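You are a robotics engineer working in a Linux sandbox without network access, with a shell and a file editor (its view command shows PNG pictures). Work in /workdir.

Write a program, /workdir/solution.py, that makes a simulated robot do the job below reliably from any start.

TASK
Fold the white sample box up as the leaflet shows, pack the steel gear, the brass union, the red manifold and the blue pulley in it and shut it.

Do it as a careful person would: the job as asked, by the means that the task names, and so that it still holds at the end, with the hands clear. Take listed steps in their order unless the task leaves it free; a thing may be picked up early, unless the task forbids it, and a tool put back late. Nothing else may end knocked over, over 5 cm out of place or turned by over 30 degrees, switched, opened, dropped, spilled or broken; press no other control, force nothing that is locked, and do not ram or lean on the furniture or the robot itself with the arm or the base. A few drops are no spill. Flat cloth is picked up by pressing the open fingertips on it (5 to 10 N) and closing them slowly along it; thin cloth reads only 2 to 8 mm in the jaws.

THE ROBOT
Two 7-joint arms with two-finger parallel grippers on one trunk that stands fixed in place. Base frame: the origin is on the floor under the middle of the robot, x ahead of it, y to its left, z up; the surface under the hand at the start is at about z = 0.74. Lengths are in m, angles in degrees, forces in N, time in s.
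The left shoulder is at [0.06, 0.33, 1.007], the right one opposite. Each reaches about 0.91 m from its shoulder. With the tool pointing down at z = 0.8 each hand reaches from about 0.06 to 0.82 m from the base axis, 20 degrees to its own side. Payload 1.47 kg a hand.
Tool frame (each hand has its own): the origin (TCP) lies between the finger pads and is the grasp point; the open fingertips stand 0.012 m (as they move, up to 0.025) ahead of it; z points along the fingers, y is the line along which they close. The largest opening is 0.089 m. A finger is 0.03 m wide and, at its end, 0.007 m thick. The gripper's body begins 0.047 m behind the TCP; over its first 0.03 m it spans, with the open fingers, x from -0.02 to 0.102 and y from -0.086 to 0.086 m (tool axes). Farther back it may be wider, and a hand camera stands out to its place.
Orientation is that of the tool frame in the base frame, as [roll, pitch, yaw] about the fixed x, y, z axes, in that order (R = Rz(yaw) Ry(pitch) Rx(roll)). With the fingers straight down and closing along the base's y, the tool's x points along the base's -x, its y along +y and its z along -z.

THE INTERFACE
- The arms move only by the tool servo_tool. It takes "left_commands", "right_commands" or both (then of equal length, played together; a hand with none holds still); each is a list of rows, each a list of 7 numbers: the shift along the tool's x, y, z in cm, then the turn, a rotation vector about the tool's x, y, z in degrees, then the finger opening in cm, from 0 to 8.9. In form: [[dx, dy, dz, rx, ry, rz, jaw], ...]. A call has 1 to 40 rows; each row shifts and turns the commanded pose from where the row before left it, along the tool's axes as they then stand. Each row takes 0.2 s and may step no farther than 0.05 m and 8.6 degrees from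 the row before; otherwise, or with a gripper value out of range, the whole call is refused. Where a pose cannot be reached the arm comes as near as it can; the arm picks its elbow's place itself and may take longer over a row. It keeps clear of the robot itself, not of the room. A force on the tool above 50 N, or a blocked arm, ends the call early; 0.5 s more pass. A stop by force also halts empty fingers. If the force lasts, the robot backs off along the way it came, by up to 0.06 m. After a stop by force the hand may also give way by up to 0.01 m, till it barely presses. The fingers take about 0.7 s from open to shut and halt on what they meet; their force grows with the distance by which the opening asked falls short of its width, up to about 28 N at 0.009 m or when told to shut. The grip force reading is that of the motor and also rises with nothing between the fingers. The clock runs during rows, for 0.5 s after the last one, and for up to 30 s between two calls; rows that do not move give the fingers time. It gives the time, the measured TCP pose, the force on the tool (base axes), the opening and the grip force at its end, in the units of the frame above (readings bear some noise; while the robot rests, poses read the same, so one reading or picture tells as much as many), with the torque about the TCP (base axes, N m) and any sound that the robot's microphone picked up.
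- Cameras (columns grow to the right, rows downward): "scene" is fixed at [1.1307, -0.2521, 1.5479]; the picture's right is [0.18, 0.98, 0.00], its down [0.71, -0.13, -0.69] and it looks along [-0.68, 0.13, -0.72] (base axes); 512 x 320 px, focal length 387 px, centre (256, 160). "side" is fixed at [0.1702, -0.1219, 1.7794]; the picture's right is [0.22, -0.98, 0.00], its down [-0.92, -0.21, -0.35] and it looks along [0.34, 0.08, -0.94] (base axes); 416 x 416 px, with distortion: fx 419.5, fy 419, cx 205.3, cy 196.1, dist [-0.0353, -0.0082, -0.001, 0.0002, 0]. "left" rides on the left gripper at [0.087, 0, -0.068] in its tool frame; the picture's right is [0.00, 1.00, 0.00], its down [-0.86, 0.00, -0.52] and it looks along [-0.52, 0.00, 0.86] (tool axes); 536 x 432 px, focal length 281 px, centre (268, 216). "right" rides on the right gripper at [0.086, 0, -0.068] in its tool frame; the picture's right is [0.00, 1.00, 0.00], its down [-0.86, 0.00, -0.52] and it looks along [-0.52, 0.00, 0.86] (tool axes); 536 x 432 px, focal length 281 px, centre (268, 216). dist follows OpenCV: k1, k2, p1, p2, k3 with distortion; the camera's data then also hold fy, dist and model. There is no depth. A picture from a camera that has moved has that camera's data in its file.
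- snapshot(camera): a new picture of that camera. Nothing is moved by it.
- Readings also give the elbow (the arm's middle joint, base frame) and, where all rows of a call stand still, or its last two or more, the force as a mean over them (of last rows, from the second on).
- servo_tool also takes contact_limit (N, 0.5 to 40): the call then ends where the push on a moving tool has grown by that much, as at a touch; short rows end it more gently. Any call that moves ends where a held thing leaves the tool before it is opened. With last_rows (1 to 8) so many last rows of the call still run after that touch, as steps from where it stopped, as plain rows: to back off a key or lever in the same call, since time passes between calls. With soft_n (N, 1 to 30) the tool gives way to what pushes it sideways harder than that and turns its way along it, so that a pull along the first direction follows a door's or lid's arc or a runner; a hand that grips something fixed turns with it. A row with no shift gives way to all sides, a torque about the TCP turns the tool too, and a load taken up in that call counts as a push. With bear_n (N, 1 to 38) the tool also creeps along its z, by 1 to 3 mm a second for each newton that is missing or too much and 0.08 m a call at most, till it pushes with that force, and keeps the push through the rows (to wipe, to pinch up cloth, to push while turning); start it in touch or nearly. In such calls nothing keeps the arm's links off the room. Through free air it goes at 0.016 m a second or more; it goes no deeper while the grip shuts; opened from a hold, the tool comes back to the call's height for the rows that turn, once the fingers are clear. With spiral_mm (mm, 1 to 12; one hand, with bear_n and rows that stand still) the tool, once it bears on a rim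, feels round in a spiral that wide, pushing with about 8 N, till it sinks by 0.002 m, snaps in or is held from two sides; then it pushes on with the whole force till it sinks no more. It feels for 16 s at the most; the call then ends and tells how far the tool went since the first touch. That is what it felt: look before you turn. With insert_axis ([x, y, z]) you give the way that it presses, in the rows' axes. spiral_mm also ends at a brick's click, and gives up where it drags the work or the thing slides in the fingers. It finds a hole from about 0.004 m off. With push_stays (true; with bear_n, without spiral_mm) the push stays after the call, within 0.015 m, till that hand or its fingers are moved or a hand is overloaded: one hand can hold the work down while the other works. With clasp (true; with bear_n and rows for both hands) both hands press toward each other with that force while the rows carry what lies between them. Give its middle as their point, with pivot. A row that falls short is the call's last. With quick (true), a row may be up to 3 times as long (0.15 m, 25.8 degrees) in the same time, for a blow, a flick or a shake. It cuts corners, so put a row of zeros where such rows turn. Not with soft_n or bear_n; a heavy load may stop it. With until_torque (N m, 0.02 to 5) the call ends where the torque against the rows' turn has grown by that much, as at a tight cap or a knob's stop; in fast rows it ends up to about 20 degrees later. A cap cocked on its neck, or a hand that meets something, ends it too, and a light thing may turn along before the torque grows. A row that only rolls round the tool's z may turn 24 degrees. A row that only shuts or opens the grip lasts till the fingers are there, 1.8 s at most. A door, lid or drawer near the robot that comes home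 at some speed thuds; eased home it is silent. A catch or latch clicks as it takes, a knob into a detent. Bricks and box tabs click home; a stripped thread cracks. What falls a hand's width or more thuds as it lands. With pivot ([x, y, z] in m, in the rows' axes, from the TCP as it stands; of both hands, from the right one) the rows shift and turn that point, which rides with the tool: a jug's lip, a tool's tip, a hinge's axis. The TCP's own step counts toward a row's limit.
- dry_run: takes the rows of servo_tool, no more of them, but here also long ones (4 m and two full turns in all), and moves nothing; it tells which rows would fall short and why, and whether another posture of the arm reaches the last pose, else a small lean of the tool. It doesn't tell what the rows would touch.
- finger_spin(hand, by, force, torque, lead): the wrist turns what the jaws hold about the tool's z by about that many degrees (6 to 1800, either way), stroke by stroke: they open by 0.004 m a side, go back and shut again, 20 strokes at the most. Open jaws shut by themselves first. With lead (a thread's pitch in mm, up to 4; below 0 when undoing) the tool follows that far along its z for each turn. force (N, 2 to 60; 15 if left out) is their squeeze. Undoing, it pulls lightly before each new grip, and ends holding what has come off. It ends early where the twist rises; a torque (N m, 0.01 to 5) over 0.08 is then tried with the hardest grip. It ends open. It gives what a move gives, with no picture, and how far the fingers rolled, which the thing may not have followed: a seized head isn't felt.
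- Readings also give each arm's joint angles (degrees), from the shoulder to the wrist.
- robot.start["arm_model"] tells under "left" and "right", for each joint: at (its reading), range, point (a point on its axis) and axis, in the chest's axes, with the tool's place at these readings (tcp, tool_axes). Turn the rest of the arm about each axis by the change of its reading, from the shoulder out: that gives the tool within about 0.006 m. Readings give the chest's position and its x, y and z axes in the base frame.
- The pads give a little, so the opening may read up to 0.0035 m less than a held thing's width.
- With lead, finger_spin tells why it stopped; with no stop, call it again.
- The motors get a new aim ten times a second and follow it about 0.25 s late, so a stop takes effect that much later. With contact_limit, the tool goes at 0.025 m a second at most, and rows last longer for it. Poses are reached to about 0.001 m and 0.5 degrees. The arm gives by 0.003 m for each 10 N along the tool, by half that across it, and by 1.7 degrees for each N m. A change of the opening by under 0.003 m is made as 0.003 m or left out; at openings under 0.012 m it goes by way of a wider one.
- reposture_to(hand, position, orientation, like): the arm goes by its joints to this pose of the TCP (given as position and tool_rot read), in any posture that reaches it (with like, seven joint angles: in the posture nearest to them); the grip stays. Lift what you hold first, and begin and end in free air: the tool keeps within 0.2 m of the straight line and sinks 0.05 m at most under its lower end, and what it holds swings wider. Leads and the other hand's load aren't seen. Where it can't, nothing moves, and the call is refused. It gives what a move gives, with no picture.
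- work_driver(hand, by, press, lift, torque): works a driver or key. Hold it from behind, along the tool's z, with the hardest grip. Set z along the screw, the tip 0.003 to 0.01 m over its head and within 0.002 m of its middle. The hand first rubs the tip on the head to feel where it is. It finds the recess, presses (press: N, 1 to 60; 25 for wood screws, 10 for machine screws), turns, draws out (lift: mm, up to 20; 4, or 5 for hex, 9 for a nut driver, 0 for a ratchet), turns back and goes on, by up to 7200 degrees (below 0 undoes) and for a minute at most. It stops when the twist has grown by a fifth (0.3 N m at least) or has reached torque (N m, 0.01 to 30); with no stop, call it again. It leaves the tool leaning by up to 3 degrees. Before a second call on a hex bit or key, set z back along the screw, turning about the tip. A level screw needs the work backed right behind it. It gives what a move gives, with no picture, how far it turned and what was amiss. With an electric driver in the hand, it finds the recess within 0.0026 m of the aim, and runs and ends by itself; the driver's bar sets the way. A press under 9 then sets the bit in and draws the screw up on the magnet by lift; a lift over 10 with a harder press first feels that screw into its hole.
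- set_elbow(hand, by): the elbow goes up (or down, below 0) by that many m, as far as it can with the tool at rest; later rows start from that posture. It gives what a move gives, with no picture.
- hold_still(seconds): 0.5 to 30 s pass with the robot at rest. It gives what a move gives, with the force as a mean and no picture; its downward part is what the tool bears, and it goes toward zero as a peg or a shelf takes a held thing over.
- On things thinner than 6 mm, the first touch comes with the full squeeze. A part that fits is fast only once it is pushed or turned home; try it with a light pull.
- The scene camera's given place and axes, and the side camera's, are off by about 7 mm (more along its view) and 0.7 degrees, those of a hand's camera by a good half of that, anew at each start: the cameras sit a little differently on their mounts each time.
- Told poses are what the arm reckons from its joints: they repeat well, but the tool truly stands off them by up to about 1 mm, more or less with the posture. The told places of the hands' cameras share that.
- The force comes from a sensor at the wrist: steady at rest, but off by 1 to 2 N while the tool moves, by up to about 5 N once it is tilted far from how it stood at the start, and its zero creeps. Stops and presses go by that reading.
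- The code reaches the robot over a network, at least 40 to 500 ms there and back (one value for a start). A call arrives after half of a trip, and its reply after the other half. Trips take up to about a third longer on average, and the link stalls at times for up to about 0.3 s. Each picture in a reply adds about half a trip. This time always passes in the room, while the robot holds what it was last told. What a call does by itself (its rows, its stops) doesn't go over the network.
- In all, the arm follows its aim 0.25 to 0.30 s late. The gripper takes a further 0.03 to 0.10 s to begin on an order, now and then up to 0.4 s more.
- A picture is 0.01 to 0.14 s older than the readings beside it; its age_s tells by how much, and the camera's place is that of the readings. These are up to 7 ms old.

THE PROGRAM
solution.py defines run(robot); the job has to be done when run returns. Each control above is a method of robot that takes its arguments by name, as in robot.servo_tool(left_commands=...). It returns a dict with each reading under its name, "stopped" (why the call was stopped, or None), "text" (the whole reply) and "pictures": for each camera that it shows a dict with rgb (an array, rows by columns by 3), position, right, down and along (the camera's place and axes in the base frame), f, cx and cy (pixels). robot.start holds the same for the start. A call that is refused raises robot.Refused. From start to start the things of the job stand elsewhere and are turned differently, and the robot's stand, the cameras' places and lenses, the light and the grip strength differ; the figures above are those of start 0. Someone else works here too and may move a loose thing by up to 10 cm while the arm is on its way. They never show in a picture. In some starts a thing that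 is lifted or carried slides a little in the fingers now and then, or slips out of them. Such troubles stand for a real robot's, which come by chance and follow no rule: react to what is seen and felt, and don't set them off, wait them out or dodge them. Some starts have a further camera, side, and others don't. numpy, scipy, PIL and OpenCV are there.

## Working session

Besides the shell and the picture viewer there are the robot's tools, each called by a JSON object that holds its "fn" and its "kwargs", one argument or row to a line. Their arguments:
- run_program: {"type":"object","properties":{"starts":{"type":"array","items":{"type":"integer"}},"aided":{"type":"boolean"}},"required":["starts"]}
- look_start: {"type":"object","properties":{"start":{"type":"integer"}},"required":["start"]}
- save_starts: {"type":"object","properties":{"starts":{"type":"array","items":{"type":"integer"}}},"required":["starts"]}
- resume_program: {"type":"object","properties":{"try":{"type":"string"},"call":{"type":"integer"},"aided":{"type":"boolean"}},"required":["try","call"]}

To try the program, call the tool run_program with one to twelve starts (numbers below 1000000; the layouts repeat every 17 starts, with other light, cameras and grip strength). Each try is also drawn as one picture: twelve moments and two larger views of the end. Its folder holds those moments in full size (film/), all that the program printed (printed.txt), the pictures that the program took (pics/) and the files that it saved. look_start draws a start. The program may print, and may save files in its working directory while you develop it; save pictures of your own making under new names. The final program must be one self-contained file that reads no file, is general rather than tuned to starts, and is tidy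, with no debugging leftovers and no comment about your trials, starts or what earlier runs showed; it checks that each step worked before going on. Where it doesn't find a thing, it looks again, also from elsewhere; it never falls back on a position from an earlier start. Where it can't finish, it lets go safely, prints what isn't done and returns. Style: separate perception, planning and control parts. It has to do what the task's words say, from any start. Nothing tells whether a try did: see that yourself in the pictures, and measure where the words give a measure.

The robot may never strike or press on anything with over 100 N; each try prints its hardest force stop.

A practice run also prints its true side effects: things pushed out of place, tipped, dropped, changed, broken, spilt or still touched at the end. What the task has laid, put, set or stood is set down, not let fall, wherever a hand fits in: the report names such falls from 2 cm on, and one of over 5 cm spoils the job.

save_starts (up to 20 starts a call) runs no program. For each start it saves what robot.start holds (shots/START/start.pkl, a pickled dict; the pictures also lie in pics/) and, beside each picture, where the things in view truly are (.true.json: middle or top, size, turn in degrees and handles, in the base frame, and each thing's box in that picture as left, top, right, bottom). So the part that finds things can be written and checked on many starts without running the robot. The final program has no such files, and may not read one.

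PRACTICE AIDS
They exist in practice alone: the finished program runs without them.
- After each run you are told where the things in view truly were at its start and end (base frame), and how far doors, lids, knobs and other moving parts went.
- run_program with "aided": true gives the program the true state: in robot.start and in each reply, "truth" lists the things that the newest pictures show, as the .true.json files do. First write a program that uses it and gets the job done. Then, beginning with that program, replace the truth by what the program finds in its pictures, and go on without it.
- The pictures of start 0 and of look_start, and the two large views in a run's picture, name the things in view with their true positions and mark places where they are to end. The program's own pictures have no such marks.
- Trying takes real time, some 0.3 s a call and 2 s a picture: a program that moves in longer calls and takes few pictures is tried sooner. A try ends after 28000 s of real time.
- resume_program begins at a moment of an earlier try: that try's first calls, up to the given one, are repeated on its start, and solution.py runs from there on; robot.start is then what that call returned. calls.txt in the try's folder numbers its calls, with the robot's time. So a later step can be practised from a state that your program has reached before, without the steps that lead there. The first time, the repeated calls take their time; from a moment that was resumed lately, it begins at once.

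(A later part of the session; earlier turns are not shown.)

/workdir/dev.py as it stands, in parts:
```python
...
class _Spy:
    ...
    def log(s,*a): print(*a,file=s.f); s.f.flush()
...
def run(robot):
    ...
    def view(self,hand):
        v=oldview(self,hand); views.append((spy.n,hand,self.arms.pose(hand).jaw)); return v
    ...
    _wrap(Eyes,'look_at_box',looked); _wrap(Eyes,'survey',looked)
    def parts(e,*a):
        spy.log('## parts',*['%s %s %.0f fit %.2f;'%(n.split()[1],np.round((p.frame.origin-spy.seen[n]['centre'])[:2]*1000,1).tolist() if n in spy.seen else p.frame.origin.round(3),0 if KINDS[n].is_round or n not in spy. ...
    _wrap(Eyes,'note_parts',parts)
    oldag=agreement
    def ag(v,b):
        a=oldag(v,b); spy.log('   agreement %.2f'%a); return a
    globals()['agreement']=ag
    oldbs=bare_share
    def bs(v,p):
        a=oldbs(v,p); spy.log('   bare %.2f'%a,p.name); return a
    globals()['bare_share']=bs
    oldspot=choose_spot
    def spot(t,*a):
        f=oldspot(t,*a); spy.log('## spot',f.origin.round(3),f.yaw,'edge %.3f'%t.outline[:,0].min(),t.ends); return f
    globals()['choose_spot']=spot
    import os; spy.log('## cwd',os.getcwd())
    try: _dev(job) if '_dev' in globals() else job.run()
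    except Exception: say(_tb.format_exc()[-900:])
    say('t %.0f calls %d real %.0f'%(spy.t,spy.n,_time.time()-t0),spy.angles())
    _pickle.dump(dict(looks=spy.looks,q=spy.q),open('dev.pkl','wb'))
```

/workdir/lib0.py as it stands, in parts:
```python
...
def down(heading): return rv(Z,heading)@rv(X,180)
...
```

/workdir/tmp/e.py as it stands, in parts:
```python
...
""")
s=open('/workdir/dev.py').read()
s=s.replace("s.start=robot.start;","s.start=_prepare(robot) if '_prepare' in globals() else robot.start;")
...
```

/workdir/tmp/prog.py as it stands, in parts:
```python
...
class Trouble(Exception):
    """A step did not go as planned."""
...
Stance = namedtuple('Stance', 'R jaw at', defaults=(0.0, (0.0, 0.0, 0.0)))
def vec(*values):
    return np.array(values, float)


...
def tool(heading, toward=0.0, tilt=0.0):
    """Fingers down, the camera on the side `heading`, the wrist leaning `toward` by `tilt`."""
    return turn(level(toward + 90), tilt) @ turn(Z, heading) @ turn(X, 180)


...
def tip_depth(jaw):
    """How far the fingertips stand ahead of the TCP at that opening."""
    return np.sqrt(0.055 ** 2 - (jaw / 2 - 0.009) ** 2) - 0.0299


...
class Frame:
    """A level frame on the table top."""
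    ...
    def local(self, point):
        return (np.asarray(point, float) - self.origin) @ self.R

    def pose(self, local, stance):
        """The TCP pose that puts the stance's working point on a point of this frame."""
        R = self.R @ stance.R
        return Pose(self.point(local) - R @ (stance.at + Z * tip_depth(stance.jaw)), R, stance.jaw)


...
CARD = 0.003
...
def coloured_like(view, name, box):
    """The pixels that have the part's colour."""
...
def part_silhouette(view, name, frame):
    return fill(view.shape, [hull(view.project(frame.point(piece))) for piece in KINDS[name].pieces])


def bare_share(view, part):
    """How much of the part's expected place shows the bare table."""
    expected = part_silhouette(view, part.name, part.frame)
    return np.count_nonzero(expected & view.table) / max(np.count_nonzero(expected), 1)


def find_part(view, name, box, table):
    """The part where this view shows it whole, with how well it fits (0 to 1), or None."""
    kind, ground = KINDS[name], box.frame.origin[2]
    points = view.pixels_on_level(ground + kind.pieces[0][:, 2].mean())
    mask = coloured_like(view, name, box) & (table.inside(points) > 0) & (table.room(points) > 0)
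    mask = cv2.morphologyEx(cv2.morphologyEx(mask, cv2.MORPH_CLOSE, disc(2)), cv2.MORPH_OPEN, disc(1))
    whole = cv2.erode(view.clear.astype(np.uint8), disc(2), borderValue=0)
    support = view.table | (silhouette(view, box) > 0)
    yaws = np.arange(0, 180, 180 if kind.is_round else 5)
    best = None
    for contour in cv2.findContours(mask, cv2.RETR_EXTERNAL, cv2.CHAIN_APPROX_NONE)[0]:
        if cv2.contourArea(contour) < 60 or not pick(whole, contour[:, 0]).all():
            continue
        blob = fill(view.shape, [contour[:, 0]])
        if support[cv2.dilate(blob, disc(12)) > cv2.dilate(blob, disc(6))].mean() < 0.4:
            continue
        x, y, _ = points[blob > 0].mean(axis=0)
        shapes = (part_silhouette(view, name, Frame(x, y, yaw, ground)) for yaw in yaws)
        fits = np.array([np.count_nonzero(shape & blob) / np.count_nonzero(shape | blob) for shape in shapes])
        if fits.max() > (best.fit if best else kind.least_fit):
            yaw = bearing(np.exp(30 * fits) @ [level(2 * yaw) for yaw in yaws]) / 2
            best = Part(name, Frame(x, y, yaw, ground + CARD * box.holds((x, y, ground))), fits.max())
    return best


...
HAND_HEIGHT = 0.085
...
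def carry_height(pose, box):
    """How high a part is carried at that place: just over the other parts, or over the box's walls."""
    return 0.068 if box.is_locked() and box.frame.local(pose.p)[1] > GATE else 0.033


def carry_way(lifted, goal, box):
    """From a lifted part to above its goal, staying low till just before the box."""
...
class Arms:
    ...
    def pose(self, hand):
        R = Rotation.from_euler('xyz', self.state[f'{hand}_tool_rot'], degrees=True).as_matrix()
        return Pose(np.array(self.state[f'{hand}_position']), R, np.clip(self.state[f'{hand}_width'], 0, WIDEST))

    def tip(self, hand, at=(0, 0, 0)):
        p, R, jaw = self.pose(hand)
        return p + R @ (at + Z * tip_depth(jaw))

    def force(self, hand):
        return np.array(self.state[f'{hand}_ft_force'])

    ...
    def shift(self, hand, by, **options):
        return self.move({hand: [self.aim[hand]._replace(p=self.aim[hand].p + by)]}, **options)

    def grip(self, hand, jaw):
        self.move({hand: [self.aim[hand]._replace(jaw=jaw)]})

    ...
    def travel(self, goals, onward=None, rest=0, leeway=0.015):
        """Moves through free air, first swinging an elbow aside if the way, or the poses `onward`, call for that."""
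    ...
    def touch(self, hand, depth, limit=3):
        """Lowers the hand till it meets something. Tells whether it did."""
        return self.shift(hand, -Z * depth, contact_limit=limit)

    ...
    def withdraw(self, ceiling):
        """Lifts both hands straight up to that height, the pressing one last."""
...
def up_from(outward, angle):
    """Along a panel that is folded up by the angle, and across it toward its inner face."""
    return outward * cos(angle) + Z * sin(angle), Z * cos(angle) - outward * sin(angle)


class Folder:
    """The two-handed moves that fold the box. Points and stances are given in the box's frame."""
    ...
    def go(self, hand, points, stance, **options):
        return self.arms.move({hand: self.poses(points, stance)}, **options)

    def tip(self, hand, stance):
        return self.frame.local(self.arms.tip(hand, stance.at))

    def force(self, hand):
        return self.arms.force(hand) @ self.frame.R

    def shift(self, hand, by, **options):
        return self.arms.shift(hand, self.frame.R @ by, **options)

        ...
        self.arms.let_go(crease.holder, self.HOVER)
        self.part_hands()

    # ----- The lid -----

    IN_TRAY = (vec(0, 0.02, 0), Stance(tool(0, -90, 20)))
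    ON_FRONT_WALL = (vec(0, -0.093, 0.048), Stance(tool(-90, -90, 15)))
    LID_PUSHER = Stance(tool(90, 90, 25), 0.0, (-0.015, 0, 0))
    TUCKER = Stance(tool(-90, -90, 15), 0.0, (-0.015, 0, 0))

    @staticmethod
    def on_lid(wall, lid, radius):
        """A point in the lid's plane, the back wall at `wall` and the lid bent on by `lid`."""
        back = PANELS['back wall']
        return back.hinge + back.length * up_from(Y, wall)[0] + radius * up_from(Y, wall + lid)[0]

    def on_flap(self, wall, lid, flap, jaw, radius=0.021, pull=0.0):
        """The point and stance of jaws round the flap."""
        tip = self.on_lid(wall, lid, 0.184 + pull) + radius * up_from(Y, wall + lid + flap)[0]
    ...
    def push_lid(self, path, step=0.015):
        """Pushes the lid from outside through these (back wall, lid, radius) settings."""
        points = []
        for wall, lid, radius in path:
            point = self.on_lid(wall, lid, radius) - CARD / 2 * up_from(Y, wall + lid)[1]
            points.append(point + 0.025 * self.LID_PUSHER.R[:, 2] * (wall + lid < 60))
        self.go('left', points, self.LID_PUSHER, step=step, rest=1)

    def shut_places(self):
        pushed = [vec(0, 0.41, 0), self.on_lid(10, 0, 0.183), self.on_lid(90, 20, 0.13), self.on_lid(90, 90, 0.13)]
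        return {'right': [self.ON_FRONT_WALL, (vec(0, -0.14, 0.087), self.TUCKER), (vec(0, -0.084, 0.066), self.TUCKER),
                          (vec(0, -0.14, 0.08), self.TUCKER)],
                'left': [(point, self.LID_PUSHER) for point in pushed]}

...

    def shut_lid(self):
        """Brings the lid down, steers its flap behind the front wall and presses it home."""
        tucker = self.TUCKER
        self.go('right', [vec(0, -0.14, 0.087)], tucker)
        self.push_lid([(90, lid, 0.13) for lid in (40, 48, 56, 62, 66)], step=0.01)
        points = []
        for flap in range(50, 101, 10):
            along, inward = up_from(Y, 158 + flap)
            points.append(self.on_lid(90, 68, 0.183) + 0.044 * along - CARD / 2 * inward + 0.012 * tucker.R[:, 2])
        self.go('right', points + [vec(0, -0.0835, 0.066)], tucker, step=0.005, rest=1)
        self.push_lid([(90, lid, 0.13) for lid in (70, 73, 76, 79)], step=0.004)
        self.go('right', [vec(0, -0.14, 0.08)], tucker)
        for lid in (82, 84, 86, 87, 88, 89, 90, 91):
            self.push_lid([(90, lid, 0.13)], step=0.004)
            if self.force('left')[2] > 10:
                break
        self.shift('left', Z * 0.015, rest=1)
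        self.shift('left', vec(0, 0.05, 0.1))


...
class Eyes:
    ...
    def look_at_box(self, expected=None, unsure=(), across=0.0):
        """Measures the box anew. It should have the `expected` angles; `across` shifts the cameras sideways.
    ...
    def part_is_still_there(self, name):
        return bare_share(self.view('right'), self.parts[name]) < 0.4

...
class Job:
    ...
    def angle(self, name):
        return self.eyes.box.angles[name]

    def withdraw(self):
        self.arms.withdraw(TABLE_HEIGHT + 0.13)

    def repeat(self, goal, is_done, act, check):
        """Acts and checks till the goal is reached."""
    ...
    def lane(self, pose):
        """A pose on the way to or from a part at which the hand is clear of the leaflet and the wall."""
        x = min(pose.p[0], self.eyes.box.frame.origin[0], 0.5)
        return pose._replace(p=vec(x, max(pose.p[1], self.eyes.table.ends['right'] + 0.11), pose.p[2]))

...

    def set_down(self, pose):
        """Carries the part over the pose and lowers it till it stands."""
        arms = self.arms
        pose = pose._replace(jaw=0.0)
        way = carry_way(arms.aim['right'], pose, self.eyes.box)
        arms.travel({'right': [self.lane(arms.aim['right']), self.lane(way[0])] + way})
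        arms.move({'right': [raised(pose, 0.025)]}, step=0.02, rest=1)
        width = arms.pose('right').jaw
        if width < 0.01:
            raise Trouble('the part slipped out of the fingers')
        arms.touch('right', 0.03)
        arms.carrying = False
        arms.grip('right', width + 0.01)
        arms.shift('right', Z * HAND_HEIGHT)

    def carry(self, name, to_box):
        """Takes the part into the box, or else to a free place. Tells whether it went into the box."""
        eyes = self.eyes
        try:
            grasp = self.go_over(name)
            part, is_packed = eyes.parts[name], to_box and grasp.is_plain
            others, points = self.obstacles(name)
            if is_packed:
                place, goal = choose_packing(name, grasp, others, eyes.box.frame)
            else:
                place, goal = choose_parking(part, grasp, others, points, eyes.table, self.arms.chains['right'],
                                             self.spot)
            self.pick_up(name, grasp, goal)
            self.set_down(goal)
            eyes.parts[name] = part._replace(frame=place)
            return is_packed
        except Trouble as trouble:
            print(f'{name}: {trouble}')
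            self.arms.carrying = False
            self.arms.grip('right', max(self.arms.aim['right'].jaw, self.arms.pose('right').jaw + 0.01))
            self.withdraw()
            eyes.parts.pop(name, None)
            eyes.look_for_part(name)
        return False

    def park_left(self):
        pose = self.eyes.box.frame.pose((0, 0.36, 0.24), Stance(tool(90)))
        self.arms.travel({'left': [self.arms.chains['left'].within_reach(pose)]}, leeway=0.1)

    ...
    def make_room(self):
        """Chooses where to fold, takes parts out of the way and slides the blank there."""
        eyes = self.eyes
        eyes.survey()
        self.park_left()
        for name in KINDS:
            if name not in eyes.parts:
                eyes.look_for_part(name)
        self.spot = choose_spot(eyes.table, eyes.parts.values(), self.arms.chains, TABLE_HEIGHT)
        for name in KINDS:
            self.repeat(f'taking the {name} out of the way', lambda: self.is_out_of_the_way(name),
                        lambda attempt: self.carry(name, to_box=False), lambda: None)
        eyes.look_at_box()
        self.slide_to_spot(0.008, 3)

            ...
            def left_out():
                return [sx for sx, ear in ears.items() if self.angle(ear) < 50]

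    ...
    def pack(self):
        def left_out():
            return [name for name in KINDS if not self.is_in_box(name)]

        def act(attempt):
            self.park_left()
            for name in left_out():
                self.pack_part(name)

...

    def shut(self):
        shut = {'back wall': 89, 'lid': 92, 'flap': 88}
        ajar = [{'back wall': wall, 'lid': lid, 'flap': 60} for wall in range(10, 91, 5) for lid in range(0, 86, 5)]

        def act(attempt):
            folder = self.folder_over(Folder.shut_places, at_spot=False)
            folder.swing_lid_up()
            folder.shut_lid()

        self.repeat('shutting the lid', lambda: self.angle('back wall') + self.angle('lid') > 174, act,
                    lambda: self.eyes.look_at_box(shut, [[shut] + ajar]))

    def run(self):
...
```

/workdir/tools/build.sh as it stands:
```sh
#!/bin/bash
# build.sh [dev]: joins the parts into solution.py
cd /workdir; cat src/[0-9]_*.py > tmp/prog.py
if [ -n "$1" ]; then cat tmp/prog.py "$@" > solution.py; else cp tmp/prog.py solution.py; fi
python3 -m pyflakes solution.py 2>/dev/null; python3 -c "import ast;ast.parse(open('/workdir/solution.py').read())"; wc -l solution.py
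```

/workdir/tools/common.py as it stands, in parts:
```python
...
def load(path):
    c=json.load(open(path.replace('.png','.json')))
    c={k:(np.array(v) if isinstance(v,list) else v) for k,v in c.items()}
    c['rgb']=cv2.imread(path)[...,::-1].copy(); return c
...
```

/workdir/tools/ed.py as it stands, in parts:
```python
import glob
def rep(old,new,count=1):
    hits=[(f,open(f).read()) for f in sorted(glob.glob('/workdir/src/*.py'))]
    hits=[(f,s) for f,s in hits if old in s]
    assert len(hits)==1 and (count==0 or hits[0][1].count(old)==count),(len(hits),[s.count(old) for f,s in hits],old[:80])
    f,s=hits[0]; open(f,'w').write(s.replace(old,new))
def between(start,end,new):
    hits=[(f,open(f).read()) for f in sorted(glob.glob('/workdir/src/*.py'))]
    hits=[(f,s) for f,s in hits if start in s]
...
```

View /workdir/runs/047_start17/film.png

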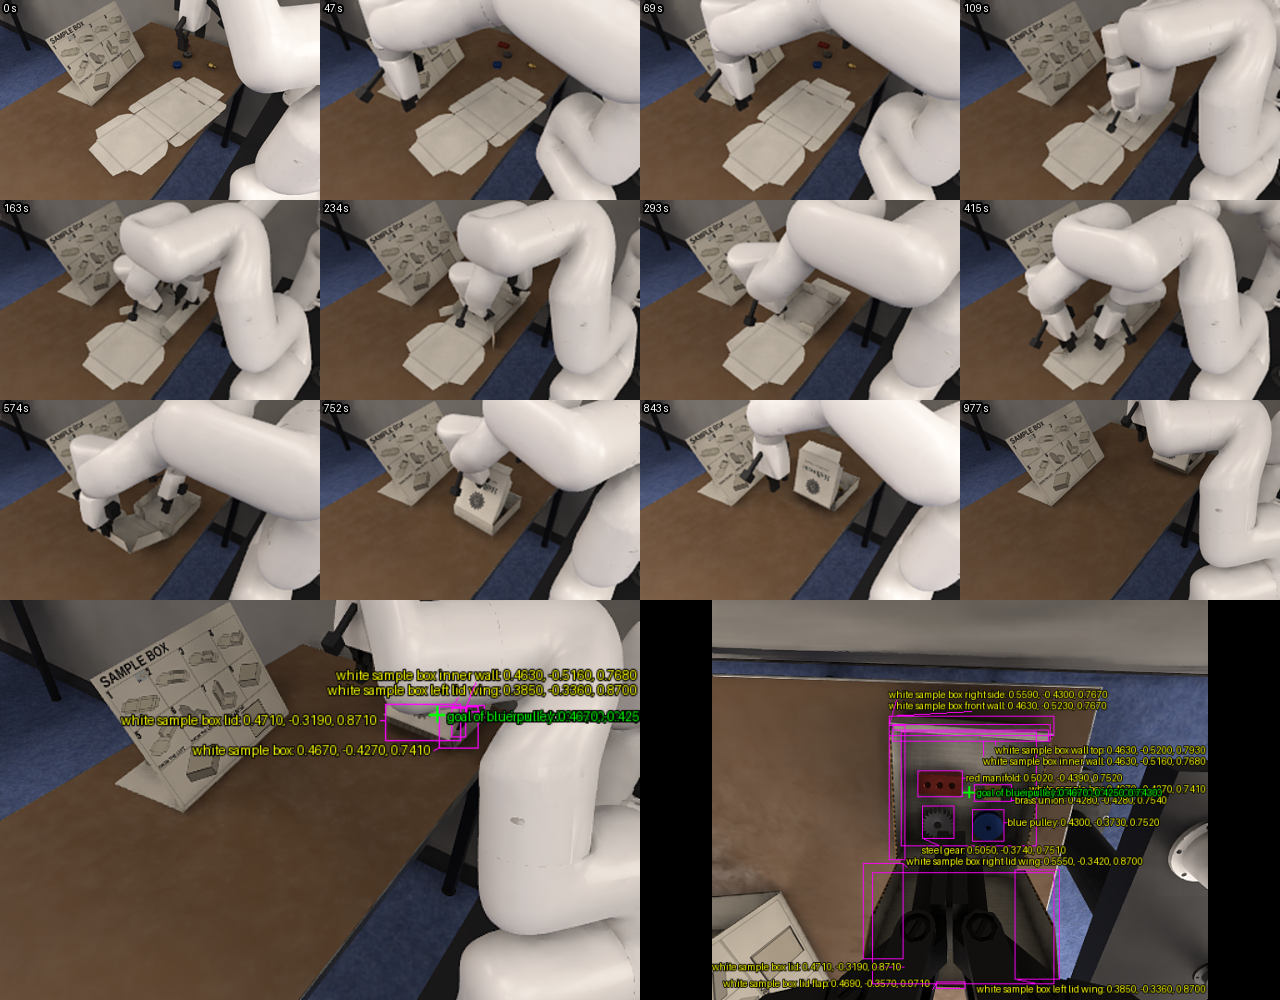

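```bash
cd /workdir; cat > tmp/q8.py <<'EOF'
import re,glob
H=[]
for r in sorted(glob.glob('/workdir/runs/04[567]_*')):
    L=open(r+'/log.txt').read().split('\n'); s=[l for l in L if 'shut_lid<' in l and '|l' in l]
    out=[]
    for l in s[1:-2]:
        m=re.search(r'\|l \[(\S+) (\S+) (\S+)\] F\[(\S+) (\S+) (\S+)\]',l); a=re.search(r' L[=~](\d+)',l); out.append('%s:%.0f/%s'%(a and a.group(1),float(m.group(3)),m.group(6)))
    print(r[-11:],*out[:10])
    H+=[float(re.search(r'\|r \[\S+ \S+ (\S+)\]',l).group(1)) for l in L if 'touch<set_down' in l]
print(sorted(H))
EOF
python3 tmp/q8.py; n=$(grep -n 'INJECT' runs/047_start31/log.txt | cut -d: -f1); tail -n +$((n)) runs/047_start31/log.txt | cut -c1-125 | head -48
```

```text
/045_start0 82:75/6.1 90:66/1.6 92:61/1.7 94:57/2.1 94:56/4.8 94:56/8.5 94:56/14.2
045_start10 82:74/5.9 90:65/1.8 92:60/1.9 94:57/3.8 94:56/7.5 94:56/11.7
045_start12 80:76/6.7 89:67/1.9 92:62/2.3 93:58/2.3 94:56/6.2 94:56/9.4 93:56/13.5
045_start14
045_start15 81:75/6.4 87:65/1.3 90:60/1.0 92:56/3.1 92:56/7.8 92:56/11.7
/045_start2 82:73/8.2 88:64/2.0 90:60/2.7 91:57/7.7 92:56/10.8
/045_start3 80:75/6.1 86:66/1.8 89:61/0.5 91:57/1.7 92:56/4.8 92:56/7.5 92:56/11.1
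/045_start5 82:74/6.3 88:64/0.9 90:61/1.2 92:56/2.5 92:56/7.4 92:56/12.0
/045_start6 81:74/6.5 90:65/1.6 93:60/0.4 94:56/2.4 94:56/6.5 94:56/10.3
/045_start8 81:74/6.8 86:66/1.9 89:61/2.2 92:57/2.5 92:56/6.2 92:56/11.6
046_start14 82:74/7.0 87:65/1.9 90:61/1.2 92:56/3.0 92:56/8.5 92:56/13.5
046_start18 82:74/6.2 88:64/1.7 90:60/2.0 92:56/5.4 92:56/9.7 92:56/14.3
046_start20 82:74/7.4 87:65/2.3 90:60/3.0 92:57/4.6 92:56/9.2 92:56/13.2
046_start21 82:74/3.7 90:65/0.4 92:60/0.7 94:56/2.2 94:56/6.9 93:56/10.7
046_start22 82:74/7.1 88:64/2.0 90:60/1.6 92:56/4.2 92:56/7.6 92:56/11.6
046_start23 81:75/6.3 86:66/1.0 89:62/1.8 92:57/2.1 92:56/5.5 92:56/8.7 92:56/12.4
046_start24 82:74/6.2 87:65/1.8 89:61/1.1 92:57/3.2 92:56/7.0 92:56/10.5
046_start27 81:75/5.7 87:65/0.8 89:61/1.7 92:57/2.1 92:56/6.4 92:56/10.4
046_start28 83:73/6.8 91:64/0.8 93:60/1.6 94:56/5.4 94:56/9.0 93:56/13.8
046_start32 82:74/5.1 87:65/0.7 90:60/0.0 92:56/2.0 92:56/7.1 92:56/12.7
047_start11 81:75/4.7 89:66/0.8 91:62/0.5 93:57/1.1 93:57/5.8 93:56/7.8 93:56/12.0
047_start17 85:68/2.8 86:66/6.7 87:64/12.3 83:73/0.8 57:174/0.4 59:101/4.1 64:73/3.5 56:65/0.6 56:61/1.1 56:57/1.5
047_start19 81:75/5.6 87:66/1.1 89:62/1.9 91:57/2.1 92:57/6.3 91:57/9.6 92:56/11.9
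047_start25 82:73/5.5 88:65/1.3 90:60/1.8 92:56/4.6 92:56/9.3 92:56/14.6
047_start26 82:73/5.8 88:64/1.2 91:58/0.1 92:56/4.3 92:56/8.7 92:56/15.4
047_start29 82:75/5.7 89:67/2.1 91:62/1.8 94:58/1.8 94:56/2.9 94:56/7.2 94:56/11.5
047_start30 80:76/5.5 89:68/2.3 92:62/0.8 94:58/2.4 94:56/4.4 94:56/7.5 94:56/11.9
047_start31 82:73/6.1 90:64/0.6 92:60/-0.2 94:56/2.1 94:56/6.5 94:56/11.1
047_start33 81:75/7.1 90:65/2.0 92:61/2.2 94:56/3.2 94:56/6.8 94:56/10.9
/047_start7 81:75/5.5 87:66/0.5 89:61/0.9 92:57/0.8 92:56/5.1 92:56/7.8 92:56/12.7
[3.2, 3.3, 3.3, 3.4, 3.4, 3.4, 3.5, 3.7, 3.7, 3.7, 3.8, 3.8, 3.8, 3.9, 3.9, 3.9, 3.9, 3.9, 4.0, 4.0, 4.0, 4.0, 4.1, 4.4, 4.4, 4.5, 5.9, 6.0, 6.1, 6.1, 6.2, 6.2, 6.3, 6.3, 6.4, 6.5, 6.5, 6.5, 6.5, 6.5, 6.5, 6.5, 6.6, 6.6, 6.6, 6.6, 6.6, 6.7, 6.7, 6.7, 6.7, 6.7, 6.8, 6.8, 6.8, 6.8, 6.8, 6.8, 6.8, 6.8, 6.8, 6.8, 6.9, 6.9, 6.9, 6.9, 6.9, 6.9, 6.9, 6.9, 6.9, 6.9, 6.9, 6.9, 6.9, 7.0, 7.0, 7.0, 7.0, 7.0, 7.0, 7.0, 7.0, 7.0, 7.0, 7.0, 7.0, 7.0, 7.0, 7.0, 7.1, 7.1, 7.1, 7.1, 7.1, 7.1, 7.1, 7.1, 7.1, 7.2, 7.2, 7.2, 7.2, 7.2, 7.2, 7.3, 7.3, 7.3, 7.3, 7.3, 7.3, 7.3, 7.3, 7.3, 7.4, 7.4, 7.4, 7.4, 7.4, 7.4, 7.5, 7.5, 7.5, 7.7, 7.7, 7.7, 7.7, 7.7, 7.9, 7.9, 8.1, 8.2, 9.1, 10.3, 10.6, 11.0, 11.2, 11.3, 11.5, 11.6, 12.0, 12.0, 23.4, 53.4, 53.6]
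## INJECT red manifold (-0.05, 0.03)
356 823 travel<set_down  |r [-14.3 -4.1 76.5] F[-0.4 -0.4 -0.8] w30 o123 s73 | 466 59 0.0 NS=90 NFE=90 FW=90 WT=81 IW=98 NBE=
357 824 grip<set_down  |r [-14.2 -4.2 77.3] F[-0.5 -0.4 0.3] w40 o123 s73 | 466 59 0.0 NS=90 NFE=90 FW=90 WT=81 IW=98 NBE=84 
## red manifold: injected slip
358 825 grip<carry  |r [-14.2 -4.2 78.4] F[-0.2 -0.3 0.3] w50 o123 s73 | 466 59 0.0 NS=90 NFE=90 FW=90 WT=81 IW=98 NBE=84 BW=
359 827 withdraw<withdraw  |r [-14.2 -4.7 129.9] F[-0.3 -0.6 0.2] w50 o113 s76 | 466 59 0.0 NS=90 NFE=90 FW=90 WT=81 IW=98 NB
360 828 swing_elbow<travel  |r [-14.1 -4.7 129.8] F[-0.4 -0.4 0.1] w50 o105 s76 | 466 59 0.0 NS=90 NFE=90 FW=90 WT=81 IW=98 N
361 834 travel<views_from  |r [-1.2 -265.9 297.4] F[-0.5 -0.2 0.4] w0 o5 s68 | 466 59 0.0 NS~90 NFE=90 FW=90 WT=81 IW=98 NBE~
362 snap right
## parts gear [-1.8, -0.6] 0 fit 0.85; union [0.9, 0.7] -0 fit 0.84; pulley [-1.3, 0.2] 0 fit 0.93;
363 843 travel<views_from  |r [-0.9 -43.8 218.5] F[-0.2 -0.2 0.1] w0 o89 s44 | 466 59 0.0 NS=90 NFE=90 FW=90 WT=81 IW=98 NBE~
364 snap right
## parts gear [-0.3, -0.2] 0 fit 0.95; union [-0.4, 1.0] 3 fit 0.81; pulley [-1.3, 0.2] 0 fit 0.93; manifold [-0.4, 0.2] 2 fi
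365 851 travel<go_over  |r [-17.1 0.3 103.3] F[-0.3 -0.5 0.6] w86 o83 s63 | 466 59 0.0 NS=90 NFE=90 FW=90 WT=81 IW=98 NBE=84 
366 snap right
## parts gear [0.2, -0.6] 0 fit 0.93; union [-0.4, 1.0] 3 fit 0.81; pulley [-1.3, 0.2] 0 fit 0.93; manifold [1.0, -2.2] 2 fit
367 857 travel<pick_up  |r [-15.0 -5.6 37.7] F[-0.5 -0.5 0.2] w56 o141 s72 | 466 59 0.0 NS=90 NFE=90 FW=90 WT=81 IW=98 NBE=84
368 snap right
   bare 0.02 red manifold
369 859 pick_up<carry  |r [-15.2 -5.4 24.8] F[-0.2 -0.6 1.1] w56 o145 s72 | 466 59 0.0 NS=90 NFE=90 FW=90 WT=81 IW=98 NBE=84 
## red manifold: the fingers met something beside the red manifold
370 861 grip<carry  |r [-15.3 -5.5 26.7] F[-0.4 -0.4 0.4] w66 o145 s71 | 466 59 0.0 NS=90 NFE=90 FW=90 WT=81 IW=98 NBE=84 BW=
371 863 withdraw<withdraw  |r [-15.6 -6.3 130.2] F[-0.2 -0.7 0.2] w66 o118 s75 | 466 59 0.0 NS=90 NFE=90 FW=90 WT=81 IW=98 NB
372 864 swing_elbow<travel  |r [-15.0 -6.2 130.2] F[-0.3 -0.4 -0.1] w66 o97 s76 | 466 59 0.0 NS=90 NFE=90 FW=90 WT=81 IW=98 N
373 870 travel<views_from  |r [-1.0 -266.0 297.5] F[-0.1 -0.2 0.2] w0 o11 s68 | 466 59 0.0 NS~90 NFE=90 FW=90 WT=81 IW=98 NBE
374 snap right
## parts gear [0.2, -0.6] 0 fit 0.93; union [-0.4, 1.0] 3 fit 0.81; pulley [-0.9, 0.1] 0 fit 0.92;
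375 879 travel<views_from  |r [-1.3 -43.1 218.3] F[-0.3 -0.3 0.6] w0 o87 s43 | 466 59 0.0 NS=90 NFE=90 FW=90 WT=81 IW=98 NBE~
376 snap right
## parts gear [-0.6, 0.1] 0 fit 0.94; union [-0.3, 1.1] 4 fit 0.82; pulley [-0.9, 0.1] 0 fit 0.92; manifold [-0.6, 0.3] 2 fit
377 887 travel<go_over  |r [-17.0 -0.9 103.1] F[-0.3 -0.5 0.3] w86 o76 s62 | 466 59 0.0 NS=90 NFE=90 FW=90 WT=81 IW=98 NBE=84
378 snap right
## parts gear [0.4, -0.7] 0 fit 0.93; union [-0.3, 1.1] 4 fit 0.82; pulley [-0.9, 0.1] 0 fit 0.92; manifold [1.1, -2.2] 1 fit
379 892 travel<pick_up  |r [-14.0 -6.5 38.8] F[-0.5 -0.3 0.2] w56 o135 s71 | 466 59 0.0 NS=90 NFE=90 FW=90 WT=81 IW=98 NBE=84
380 snap right
   bare 0.02 red manifold
381 895 pick_up<carry  |r [-14.0 -5.8 24.7] F[-0.5 -0.7 1.3] w56 o139 s71 | 466 59 0.0 NS=90 NFE=90 FW=90 WT=81 IW=98 NBE=84 
## red manifold: the fingers met something beside the red manifold
382 896 grip<carry  |r [-13.9 -5.8 27.0] F[-0.2 -0.1 0.3] w66 o139 s71 | 466 59 0.0 NS=90 NFE=90 FW=90 WT=81 IW=98 NBE=84 BW=
383 898 withdraw<withdraw  |r [-14.5 -6.5 130.2] F[-0.2 -0.5 0.2] w66 o115 s75 | 466 59 0.0 NS=90 NFE=90 FW=90 WT=81 IW=98 NB
384 900 swing_elbow<travel  |r [-14.8 -6.5 129.9] F[0.0 -0.5 0.1] w66 o96 s76 | 466 59 0.0 NS=90 NFE=90 FW=90 WT=81 IW=98 NBE
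385 906 travel<views_from  |r [-1.1 -265.8 297.3] F[-0.5 -0.7 0.1] w0 o12 s68 | 466 59 0.0 NS~90 NFE=90 FW=90 WT=81 IW=98 NBE
386 snap right
## parts gear [0.4, -0.7] 0 fit 0.93; union [-0.3, 0.1] 4 fit 0.82; pulley [-1.3, 0.5] 0 fit 0.91;
387 914 travel<views_from  |r [-0.8 -43.9 217.8] F[0.1 -0.6 0.1] w0 o87 s43 | 466 59 0.0 NS=90 NFE=90 FW=90 WT=81 IW=98 NBE~8
388 snap right
## parts gear [-0.6, -0.2] 0 fit 0.94; union [-0.3, -0.2] 3 fit 0.82; pulley [-1.3, 0.5] 0 fit 0.91; manifold [-0.6, 0.1] 3 f
389 922 travel<go_over  |r [-16.8 -0.1 102.2] F[-0.5 -0.2 0.4] w86 o71 s62 | 466 59 0.0 NS=90 NFE=90 FW=90 WT=81 IW=98 NBE=84
```

```bash
cd /workdir; grep -n -B6 -A4 -E 'touch<set_down  \|r \[\S+ \S+ 23.4\]' runs/04[567]_*/log.txt | cut -c1-150; grep -n -E 'touch<set_down  \|r \[\S+ \S+ 1[012]\.[0-9]\]' runs/04[567]_*/log.txt | cut -c1-120
```

```text
runs/045_start15/log.txt-37-31 76 travel<pick_up  |r [36.7 -236.1 34.8] F[-0.0 -0.2 -0.3] w51 o102 s26 | 417 53 -24.0  
runs/045_start15/log.txt-38-32 78 pick_up<carry  |r [36.8 -236.2 7.0] F[0.1 0.0 0.1] w51 o78 s24 | 417 53 -24.0  
runs/045_start15/log.txt-39-33 79 grip<pick_up  |r [36.8 -235.9 4.7] F[-0.0 0.1 0.0] w25 o78 s24 | 417 53 -24.0  
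runs/045_start15/log.txt-40-34 80 pick_up<carry  |r [36.3 -236.9 37.0] F[0.0 -0.1 -1.1] w25 o95 s25 | 417 53 -24.0  
runs/045_start15/log.txt-41-35 82 travel<set_down  |r [143.6 -240.1 37.8] F[-0.0 0.1 -1.0] w25 o-36 s39 | 417 53 -24.0  
runs/045_start15/log.txt-42-36 83 set_down<carry  |r [143.7 -240.3 29.6] F[0.0 0.0 -1.2] w25 o-41 s39 | 417 53 -24.0  
runs/045_start15/log.txt:43:37 84 touch<set_down  |r [146.7 -240.5 23.4] F[0.3 0.3 -0.9] w25 o-43 s40 | 417 53 -24.0  STOP stopped in row 1 (right han
runs/045_start15/log.txt-44-## brass union: stopped in row 1 (right hand): the arm was blocked (forearm on something outside); the commanded pose is n
runs/045_start15/log.txt-45-   MOVED brass union [0.453, -0.226, 0.769] [0.47, -0.224, 0.751] -16.0 -18.0
runs/045_start15/log.txt-46-38 85 grip<carry  |r [146.7 -241.3 23.8] F[-0.1 -0.2 -0.2] w35 o-42 s40 | 417 53 -24.0  
runs/045_start15/log.txt-47-39 87 withdraw<withdraw  |r [147.7 -242.5 128.3] F[0.1 0.0 -0.2] w35 o90 s44 | 417 53 -24.0  
runs/045_start2/log.txt:437:385 763 touch<set_down  |r [188.1 -393.2 12.0] F[0.2 -0.2 -0.8] w46 o55 s71 | 504 -1 -1.0 NB
runs/045_start3/log.txt:561:491 917 touch<set_down  |r [40.8 33.9 11.0] F[0.3 0.1 -2.4] w46 o264 s41 | 507 0 0.0 NBE=83 
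runs/046_start20/log.txt:465:407 789 touch<set_down  |r [41.6 34.0 10.3] F[0.5 0.2 -0.2] w46 o169 s75 | 515 0 1.0 NS=89 
runs/046_start24/log.txt:420:364 706 touch<set_down  |r [42.0 31.9 10.6] F[0.0 0.1 -0.5] w46 o196 s73 | 509 -3 2.0 NBE=8
runs/046_start28/log.txt:458:404 892 touch<set_down  |r [-40.8 -35.3 11.5] F[0.5 0.0 0.5] w25 o108 s75 | 464 63 -3.0 FW=
runs/047_start11/log.txt:403:355 728 touch<set_down  |r [-41.0 -35.5 11.2] F[0.0 0.0 0.5] w25 o101 s73 | 459 62 -3.0 NS=
runs/047_start19/log.txt:489:420 863 touch<set_down  |r [179.6 -388.6 11.6] F[0.5 -0.2 0.0] w46 o65 s71 | 504 -9 0.0 NBE
runs/047_start26/log.txt:417:365 748 touch<set_down  |r [29.1 32.9 11.3] F[-0.0 -1.5 -1.4] w47 o284 s76 | 450 20 -7.0 fS
runs/047_start31/log.txt:469:400 944 touch<set_down  |r [-16.2 -303.1 12.0] F[-0.5 -0.5 0.5] w60 o15 s37 | 466 59 0.0 NS
```

```bash
cd /workdir; cat > tmp/e10.py <<'EOF'
from ed import *
between('def bare_share(view, part):','def find_part(','''def still_shows(view, part, box):
    """Whether the place where the part is expected has its colour rather than the table's."""
    place = part_silhouette(view, part.name, part.frame)
    return np.count_nonzero(place & coloured_like(view, part.name, box)) >= np.count_nonzero(place & view.table)


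''')
rep('''        return bare_share(self.view('right'), self.parts[name]) < 0.4''','''        return still_shows(self.view('right'), self.parts[name], self.box)''')
between('    def shut_lid(self):',None,'''    def tuck_flap(self):
        """Steers the flap behind the front wall while the lid comes down."""
        self.push_lid([(90, 66, 0.13)], step=0.005)
        points = []
        for flap in range(50, 101, 10):
            along, inward = up_from(Y, 158 + flap)
            points.append(self.on_lid(90, 68, 0.183) + 0.044 * along - CARD / 2 * inward + 0.012 * self.TUCKER.R[:, 2])
        self.go('right', points + [vec(0, -0.0835, 0.066)], self.TUCKER, step=0.005, rest=1)
        self.push_lid([(90, lid, 0.13) for lid in (70, 73, 76, 79)], step=0.004)
        self.go('right', [self.BEFORE_FLAP], self.TUCKER)

    def press_lid(self):
        """Presses the lid down. Tells whether it got level before it bore on anything."""
        for lid in (82, 84, 86, 87, 88, 89, 90, 91):
            self.push_lid([(90, lid, 0.13)], step=0.004)
            if self.force('left')[2] > 10:
                break
        return self.tip('left', self.LID_PUSHER)[2] < 0.054

    def shut_lid(self):
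        """Brings the lid down and presses it home, keeping a hand on it till the flap is in."""
        self.go('right', [self.BEFORE_FLAP], self.TUCKER)
        self.push_lid([(90, lid, 0.13) for lid in (40, 48, 56, 62)], step=0.01)
        for _ in range(4):
            self.tuck_flap()
            if self.press_lid():
                break
        self.shift('left', Z * 0.015, rest=1)
        self.shift('left', vec(0, 0.05, 0.1))
''')
rep('''    TUCKER = Stance(tool(-90, -90, 15), 0.0, (-0.015, 0, 0))
''','''    TUCKER = Stance(tool(-90, -90, 15), 0.0, (-0.015, 0, 0))
    BEFORE_FLAP = vec(0, -0.14, 0.085)
''')
rep('''        return {'right': [self.ON_FRONT_WALL, (vec(0, -0.14, 0.087), self.TUCKER), (vec(0, -0.084, 0.066), self.TUCKER),
                          (vec(0, -0.14, 0.08), self.TUCKER)],
''','''        tucked = [self.BEFORE_FLAP, vec(0, -0.084, 0.066), self.BEFORE_FLAP]
        return {'right': [self.ON_FRONT_WALL] + [(point, self.TUCKER) for point in tucked],
''')
rep('''    def shut(self):
''','''    def shut(self):
        """Once the lid has been bent over it no longer takes the back wall along, so that is not tried twice."""
''')
rep('''        self.repeat('shutting the lid', lambda: self.angle('back wall') + self.angle('lid') > 174, act,
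                    lambda: self.eyes.look_at_box(shut, [[shut] + ajar]))
''','''        self.repeat('bringing the lid down', lambda: self.angle('lid') > 30, act,
                    lambda: self.eyes.look_at_box(shut, [[shut] + ajar]))
        if self.angle('back wall') + self.angle('lid') < 174:
            raise Trouble('the lid has sprung open')
''')
between('    def set_down(self, pose):','    def carry(self','''    def lower_at(self, pose):
        """Carries the part over the pose and lowers it till it stands. Tells whether it got all the way down."""
        arms = self.arms
        way = carry_way(arms.aim['right'], pose._replace(jaw=0.0), self.eyes.box)
        arms.travel({'right': [self.lane(arms.aim['right']), self.lane(way[0])] + way}, rest=1)
        arms.touch('right', way[-1].p[2] - pose.p[2] + 0.005)
        if arms.pose('right').jaw < 0.01:
            raise Trouble('the part slipped out of the fingers')
        return arms.pose('right').p[2] < pose.p[2] + 0.013

    def release(self):
        self.arms.carrying = False
        self.arms.grip('right', max(self.arms.aim['right'].jaw, self.arms.pose('right').jaw + 0.01))

    def set_down(self, goal, taken_from):
        """Stands the part on its goal, or back where it came from if something is in the way there."""
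        is_down = self.lower_at(goal)
        if not is_down:
            self.arms.shift('right', Z * (goal.p[2] + carry_height(goal, self.eyes.box) - self.arms.aim['right'].p[2]))
            self.lower_at(taken_from)
        self.release()
        self.arms.shift('right', Z * HAND_HEIGHT)
        if not is_down:
            raise Trouble('something is in the way where it should go')

''')
rep('''            self.set_down(goal)
''','''            self.set_down(goal, grasp.pose)
''')
rep('''            self.arms.carrying = False
            self.arms.grip('right', max(self.arms.aim['right'].jaw, self.arms.pose('right').jaw + 0.01))
            self.withdraw()
            eyes.parts.pop(name, None)
''','''            self.release()
            self.withdraw()
            eyes.parts.pop(name, None)
            eyes.look_at_box()
''')
rep('''            self.park_left()
            for name in left_out():''','''            for name in left_out():''')
EOF
tools/py tmp/e10.py; python3 - <<'EOF'
s=open('/workdir/dev.py').read()
i=s.index("    oldbs=bare_share"); j=s.index("    oldspot=choose_spot")
s=s[:i]+"""    oldbs=still_shows
    def bs(v,p,b):
        m=part_silhouette(v,p.name,p.frame)>0; spy.log('   bare %.2f coloured %.2f'%(v.table[m].mean(),coloured_like(v,p.name,b)[m].mean()),p.name); return oldbs(v,p,b)
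    globals()['still_shows']=bs
"""+s[j:]
open('/workdir/dev.py','w').write(s)
EOF
cat > tmp/q9.py <<'EOF'
from dv import *
import glob
for r in sorted(glob.glob('/workdir/runs/04[67]_*')):
    d=pickle.load(open(r+'/dev.pkl','rb')); Q=[(n,s) for n,w,s,k in d['q'] if w=='shut_lid' and 'left_commands' in k]
    L=[l for l in d['looks'] if l['n']<Q[0][0]][-1]; F=Frame(*L['frame']); z=[]
    for n,s in Q[:12]:
        p,e,w,_=s['left']; R=Rotation.from_euler('xyz',e,degrees=True).as_matrix(); z.append(1000*F.local(p+R@(Folder.LID_PUSHER.at+Z*tip_depth(max(w,0))))[2])
    print(r[-11:],len([l for l in d['looks'] if l['n']<Q[0][0]])-1,np.round(z,1))
EOF
tools/build.sh dev.py; tools/py tmp/q9.py; awk 'length>120{print FILENAME": "FNR": "length}' src/*.py
```

```text
2059 solution.py
046_start14 14 [106.   79.9  71.1  66.9  62.8  62.5  62.3  72.2 172.6]
046_start18 16 [104.4  79.7  70.   65.8  62.4  62.3  62.1  70.3 171. ]
046_start20 17 [105.6  80.4  70.9  66.5  63.   62.8  62.7  71.5 172.5]
046_start21 15 [105.7  79.8  71.5  66.8  62.8  62.6  62.5  72.2 172.5]
046_start22 16 [105.4  80.   70.6  65.9  62.7  62.5  62.4  72.1 172.6]
046_start23 16 [106.6  81.2  72.4  67.9  63.6  62.7  62.4  62.3  70.6 170.8]
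046_start24 17 [105.9  80.6  71.7  67.3  63.   62.8  62.7  72.  172. ]
046_start27 16 [106.6  81.   71.8  67.3  63.1  62.7  62.6  72.5 172.9]
046_start28 17 [105.   79.6  70.3  66.   62.7  62.6  62.7  70.8 171.9]
046_start32 16 [105.7  79.8  71.3  66.4  62.7  62.4  62.2  72.7 173.1]
047_start11 15 [107.5  81.2  72.7  68.4  63.8  63.6  62.8  62.6  71.6 171.4]
047_start17 14 [ 80.6  74.2  72.3  70.5  79.  180.1 107.4  79.7  71.7  67.1  62.9  60.3]
047_start19 20 [107.1  81.3  72.1  67.9  63.7  63.4  63.2  62.3  71.5 171.1]
047_start25 15 [105.7  79.   70.9  66.6  62.6  62.3  62.2  72.3 173.3]
047_start26 18 [104.   79.   69.8  64.4  62.5  62.4  62.3  70.4 170.8]
047_start29 18 [107.9  81.7  73.4  68.3  64.2  62.3  62.1  61.9  71.8 172.2]
047_start30 16 [107.7  81.9  74.1  68.4  64.4  62.8  62.7  62.5  72.5 171.9]
047_start31 14 [105.3  79.6  70.8  66.2  62.5  62.3  62.   72.3 171.9]
047_start33 19 [105.4  81.2  71.5  67.1  62.7  62.5  62.3  72.4 171.6]
/047_start7 19 [106.6  81.1  71.9  67.4  63.4  62.7  62.5  62.3  70.1 171.5]
```

```bash
cd /workdir; ls; wc -l src/*; grep -n "0.054" src/*; cat dev_fault.py; cat tools/build.sh
```

```text
dev.py
dev_fault.py
dev_resume.py
exp.py
lib0.py
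lib1.py
old
pics
runs
shots
solution.py
src
start0
steps1.py
tmp
tools
  276 src/0_geometry.py
  376 src/1_perception.py
  321 src/2_planning.py
  598 src/3_control.py
  405 src/4_job.py
 1976 total
src/3_control.py:412:        return PANELS['front wall'].hinge + 0.0545 * up_from(-Y, wall)[0] + radius * along - CARD / 2 * inward
src/3_control.py:441:            tip = 0.054 * along + 0.012 * stance.R[:, 2] if angle < 60 else 0.042 * along
src/3_control.py:587:        return self.tip('left', self.LID_PUSHER)[2] < 0.054


def _dev(job):
    b=job.robot.seen.get('white sample box'); x,y=b['centre'][:2] if b else (0,0); n=[]
    at=lambda a,c:abs(x-a)+abs(y-c)<0.004
    arms=job.arms
    def drop(which,offset,outside=False):
        old_carry,old_set=Job.carry,Job.set_down; cur=[]
        def carry(self,name,to_box): cur[:]=[name,to_box]; return old_carry(self,name,to_box)
        def set_down(self,pose):
            if n or cur!=[which,True] or not self.eyes.box.holds(pose.p): return old_set(self,pose)
            n.append(1); print('INJECT',which,offset)
            pose=pose._replace(p=pose.p+self.eyes.box.frame.R@vec(*offset,0),jaw=0.0)
            if outside: return old_set(self,pose)
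            way=carry_way(arms.aim['right'],pose,self.eyes.box)
            arms.travel({'right':[self.lane(arms.aim['right']),self.lane(way[0])]+way})
            arms.grip('right',arms.pose('right').jaw+0.01)
            raise Trouble('injected slip')
        Job.carry,Job.set_down=carry,set_down
    def shove(step,by):
        old=getattr(job,step)
        def new():
            print('INJECT shove before',step)
            f=Folder(arms,job.eyes.box,job.eyes.table); f.DRAG={'right':(vec(0,0,0),Stance(tool(-90),0.06))}
            if step=='pack': job.park_left()
            f.hover({'right':[f.DRAG['right']]}); f.go('right',[Z*0.014],f.DRAG['right'][1]); arms.touch('right',0.022); arms.bear({'right':12*Z})
            arms.shift('right',vec(*by,0),step=0.009); arms.shift('right',Z*0.12); f.part_hands(); old()
        setattr(job,step,new)
    if at(.447,0):
        old=Folder.shut_lid
        def shut_lid(self):
            if n: return old(self)
            n.append(1); print('INJECT no tucker')
            self.go('right',[vec(0,-0.2,0.12)],self.TUCKER)
            self.push_lid([(90,lid,0.13) for lid in (40,48,56,62,66,70,73,76,79)],step=0.01)
            for lid in (82,84,86,87,88,89,90,91):
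                self.push_lid([(90,lid,0.13)],step=0.004)
                if self.force('left')[2]>10: break
            self.shift('left',Z*0.015,rest=1); self.shift('left',vec(0,0.05,0.1))
        Folder.shut_lid=shut_lid
    if at(.628,-.023): drop('steel gear',(-0.03,-0.04))
    if at(.469,.109): drop('blue pulley',(-0.025,0.025))
    if at(.441,.005): drop('red manifold',(0,-0.14),True)
    if at(.48,-.027): drop('steel gear',(-0.09,-0.09))
    if at(.602,.074): shove('fold_ears',(-0.02,0.05))
    if at(.518,.129): shove('pack',(0.02,0.05))
    if at(.499,.113): drop('red manifold',(-0.05,0.03))
    job.run()
#!/bin/bash
# build.sh [dev]: joins the parts into solution.py
cd /workdir; cat src/[0-9]_*.py > tmp/prog.py
if [ -n "$1" ]; then cat tmp/prog.py "$@" > solution.py; else cp tmp/prog.py solution.py; fi
python3 -m pyflakes solution.py 2>/dev/null; python3 -c "import ast;ast.parse(open('/workdir/solution.py').read())"; wc -l solution.py
```

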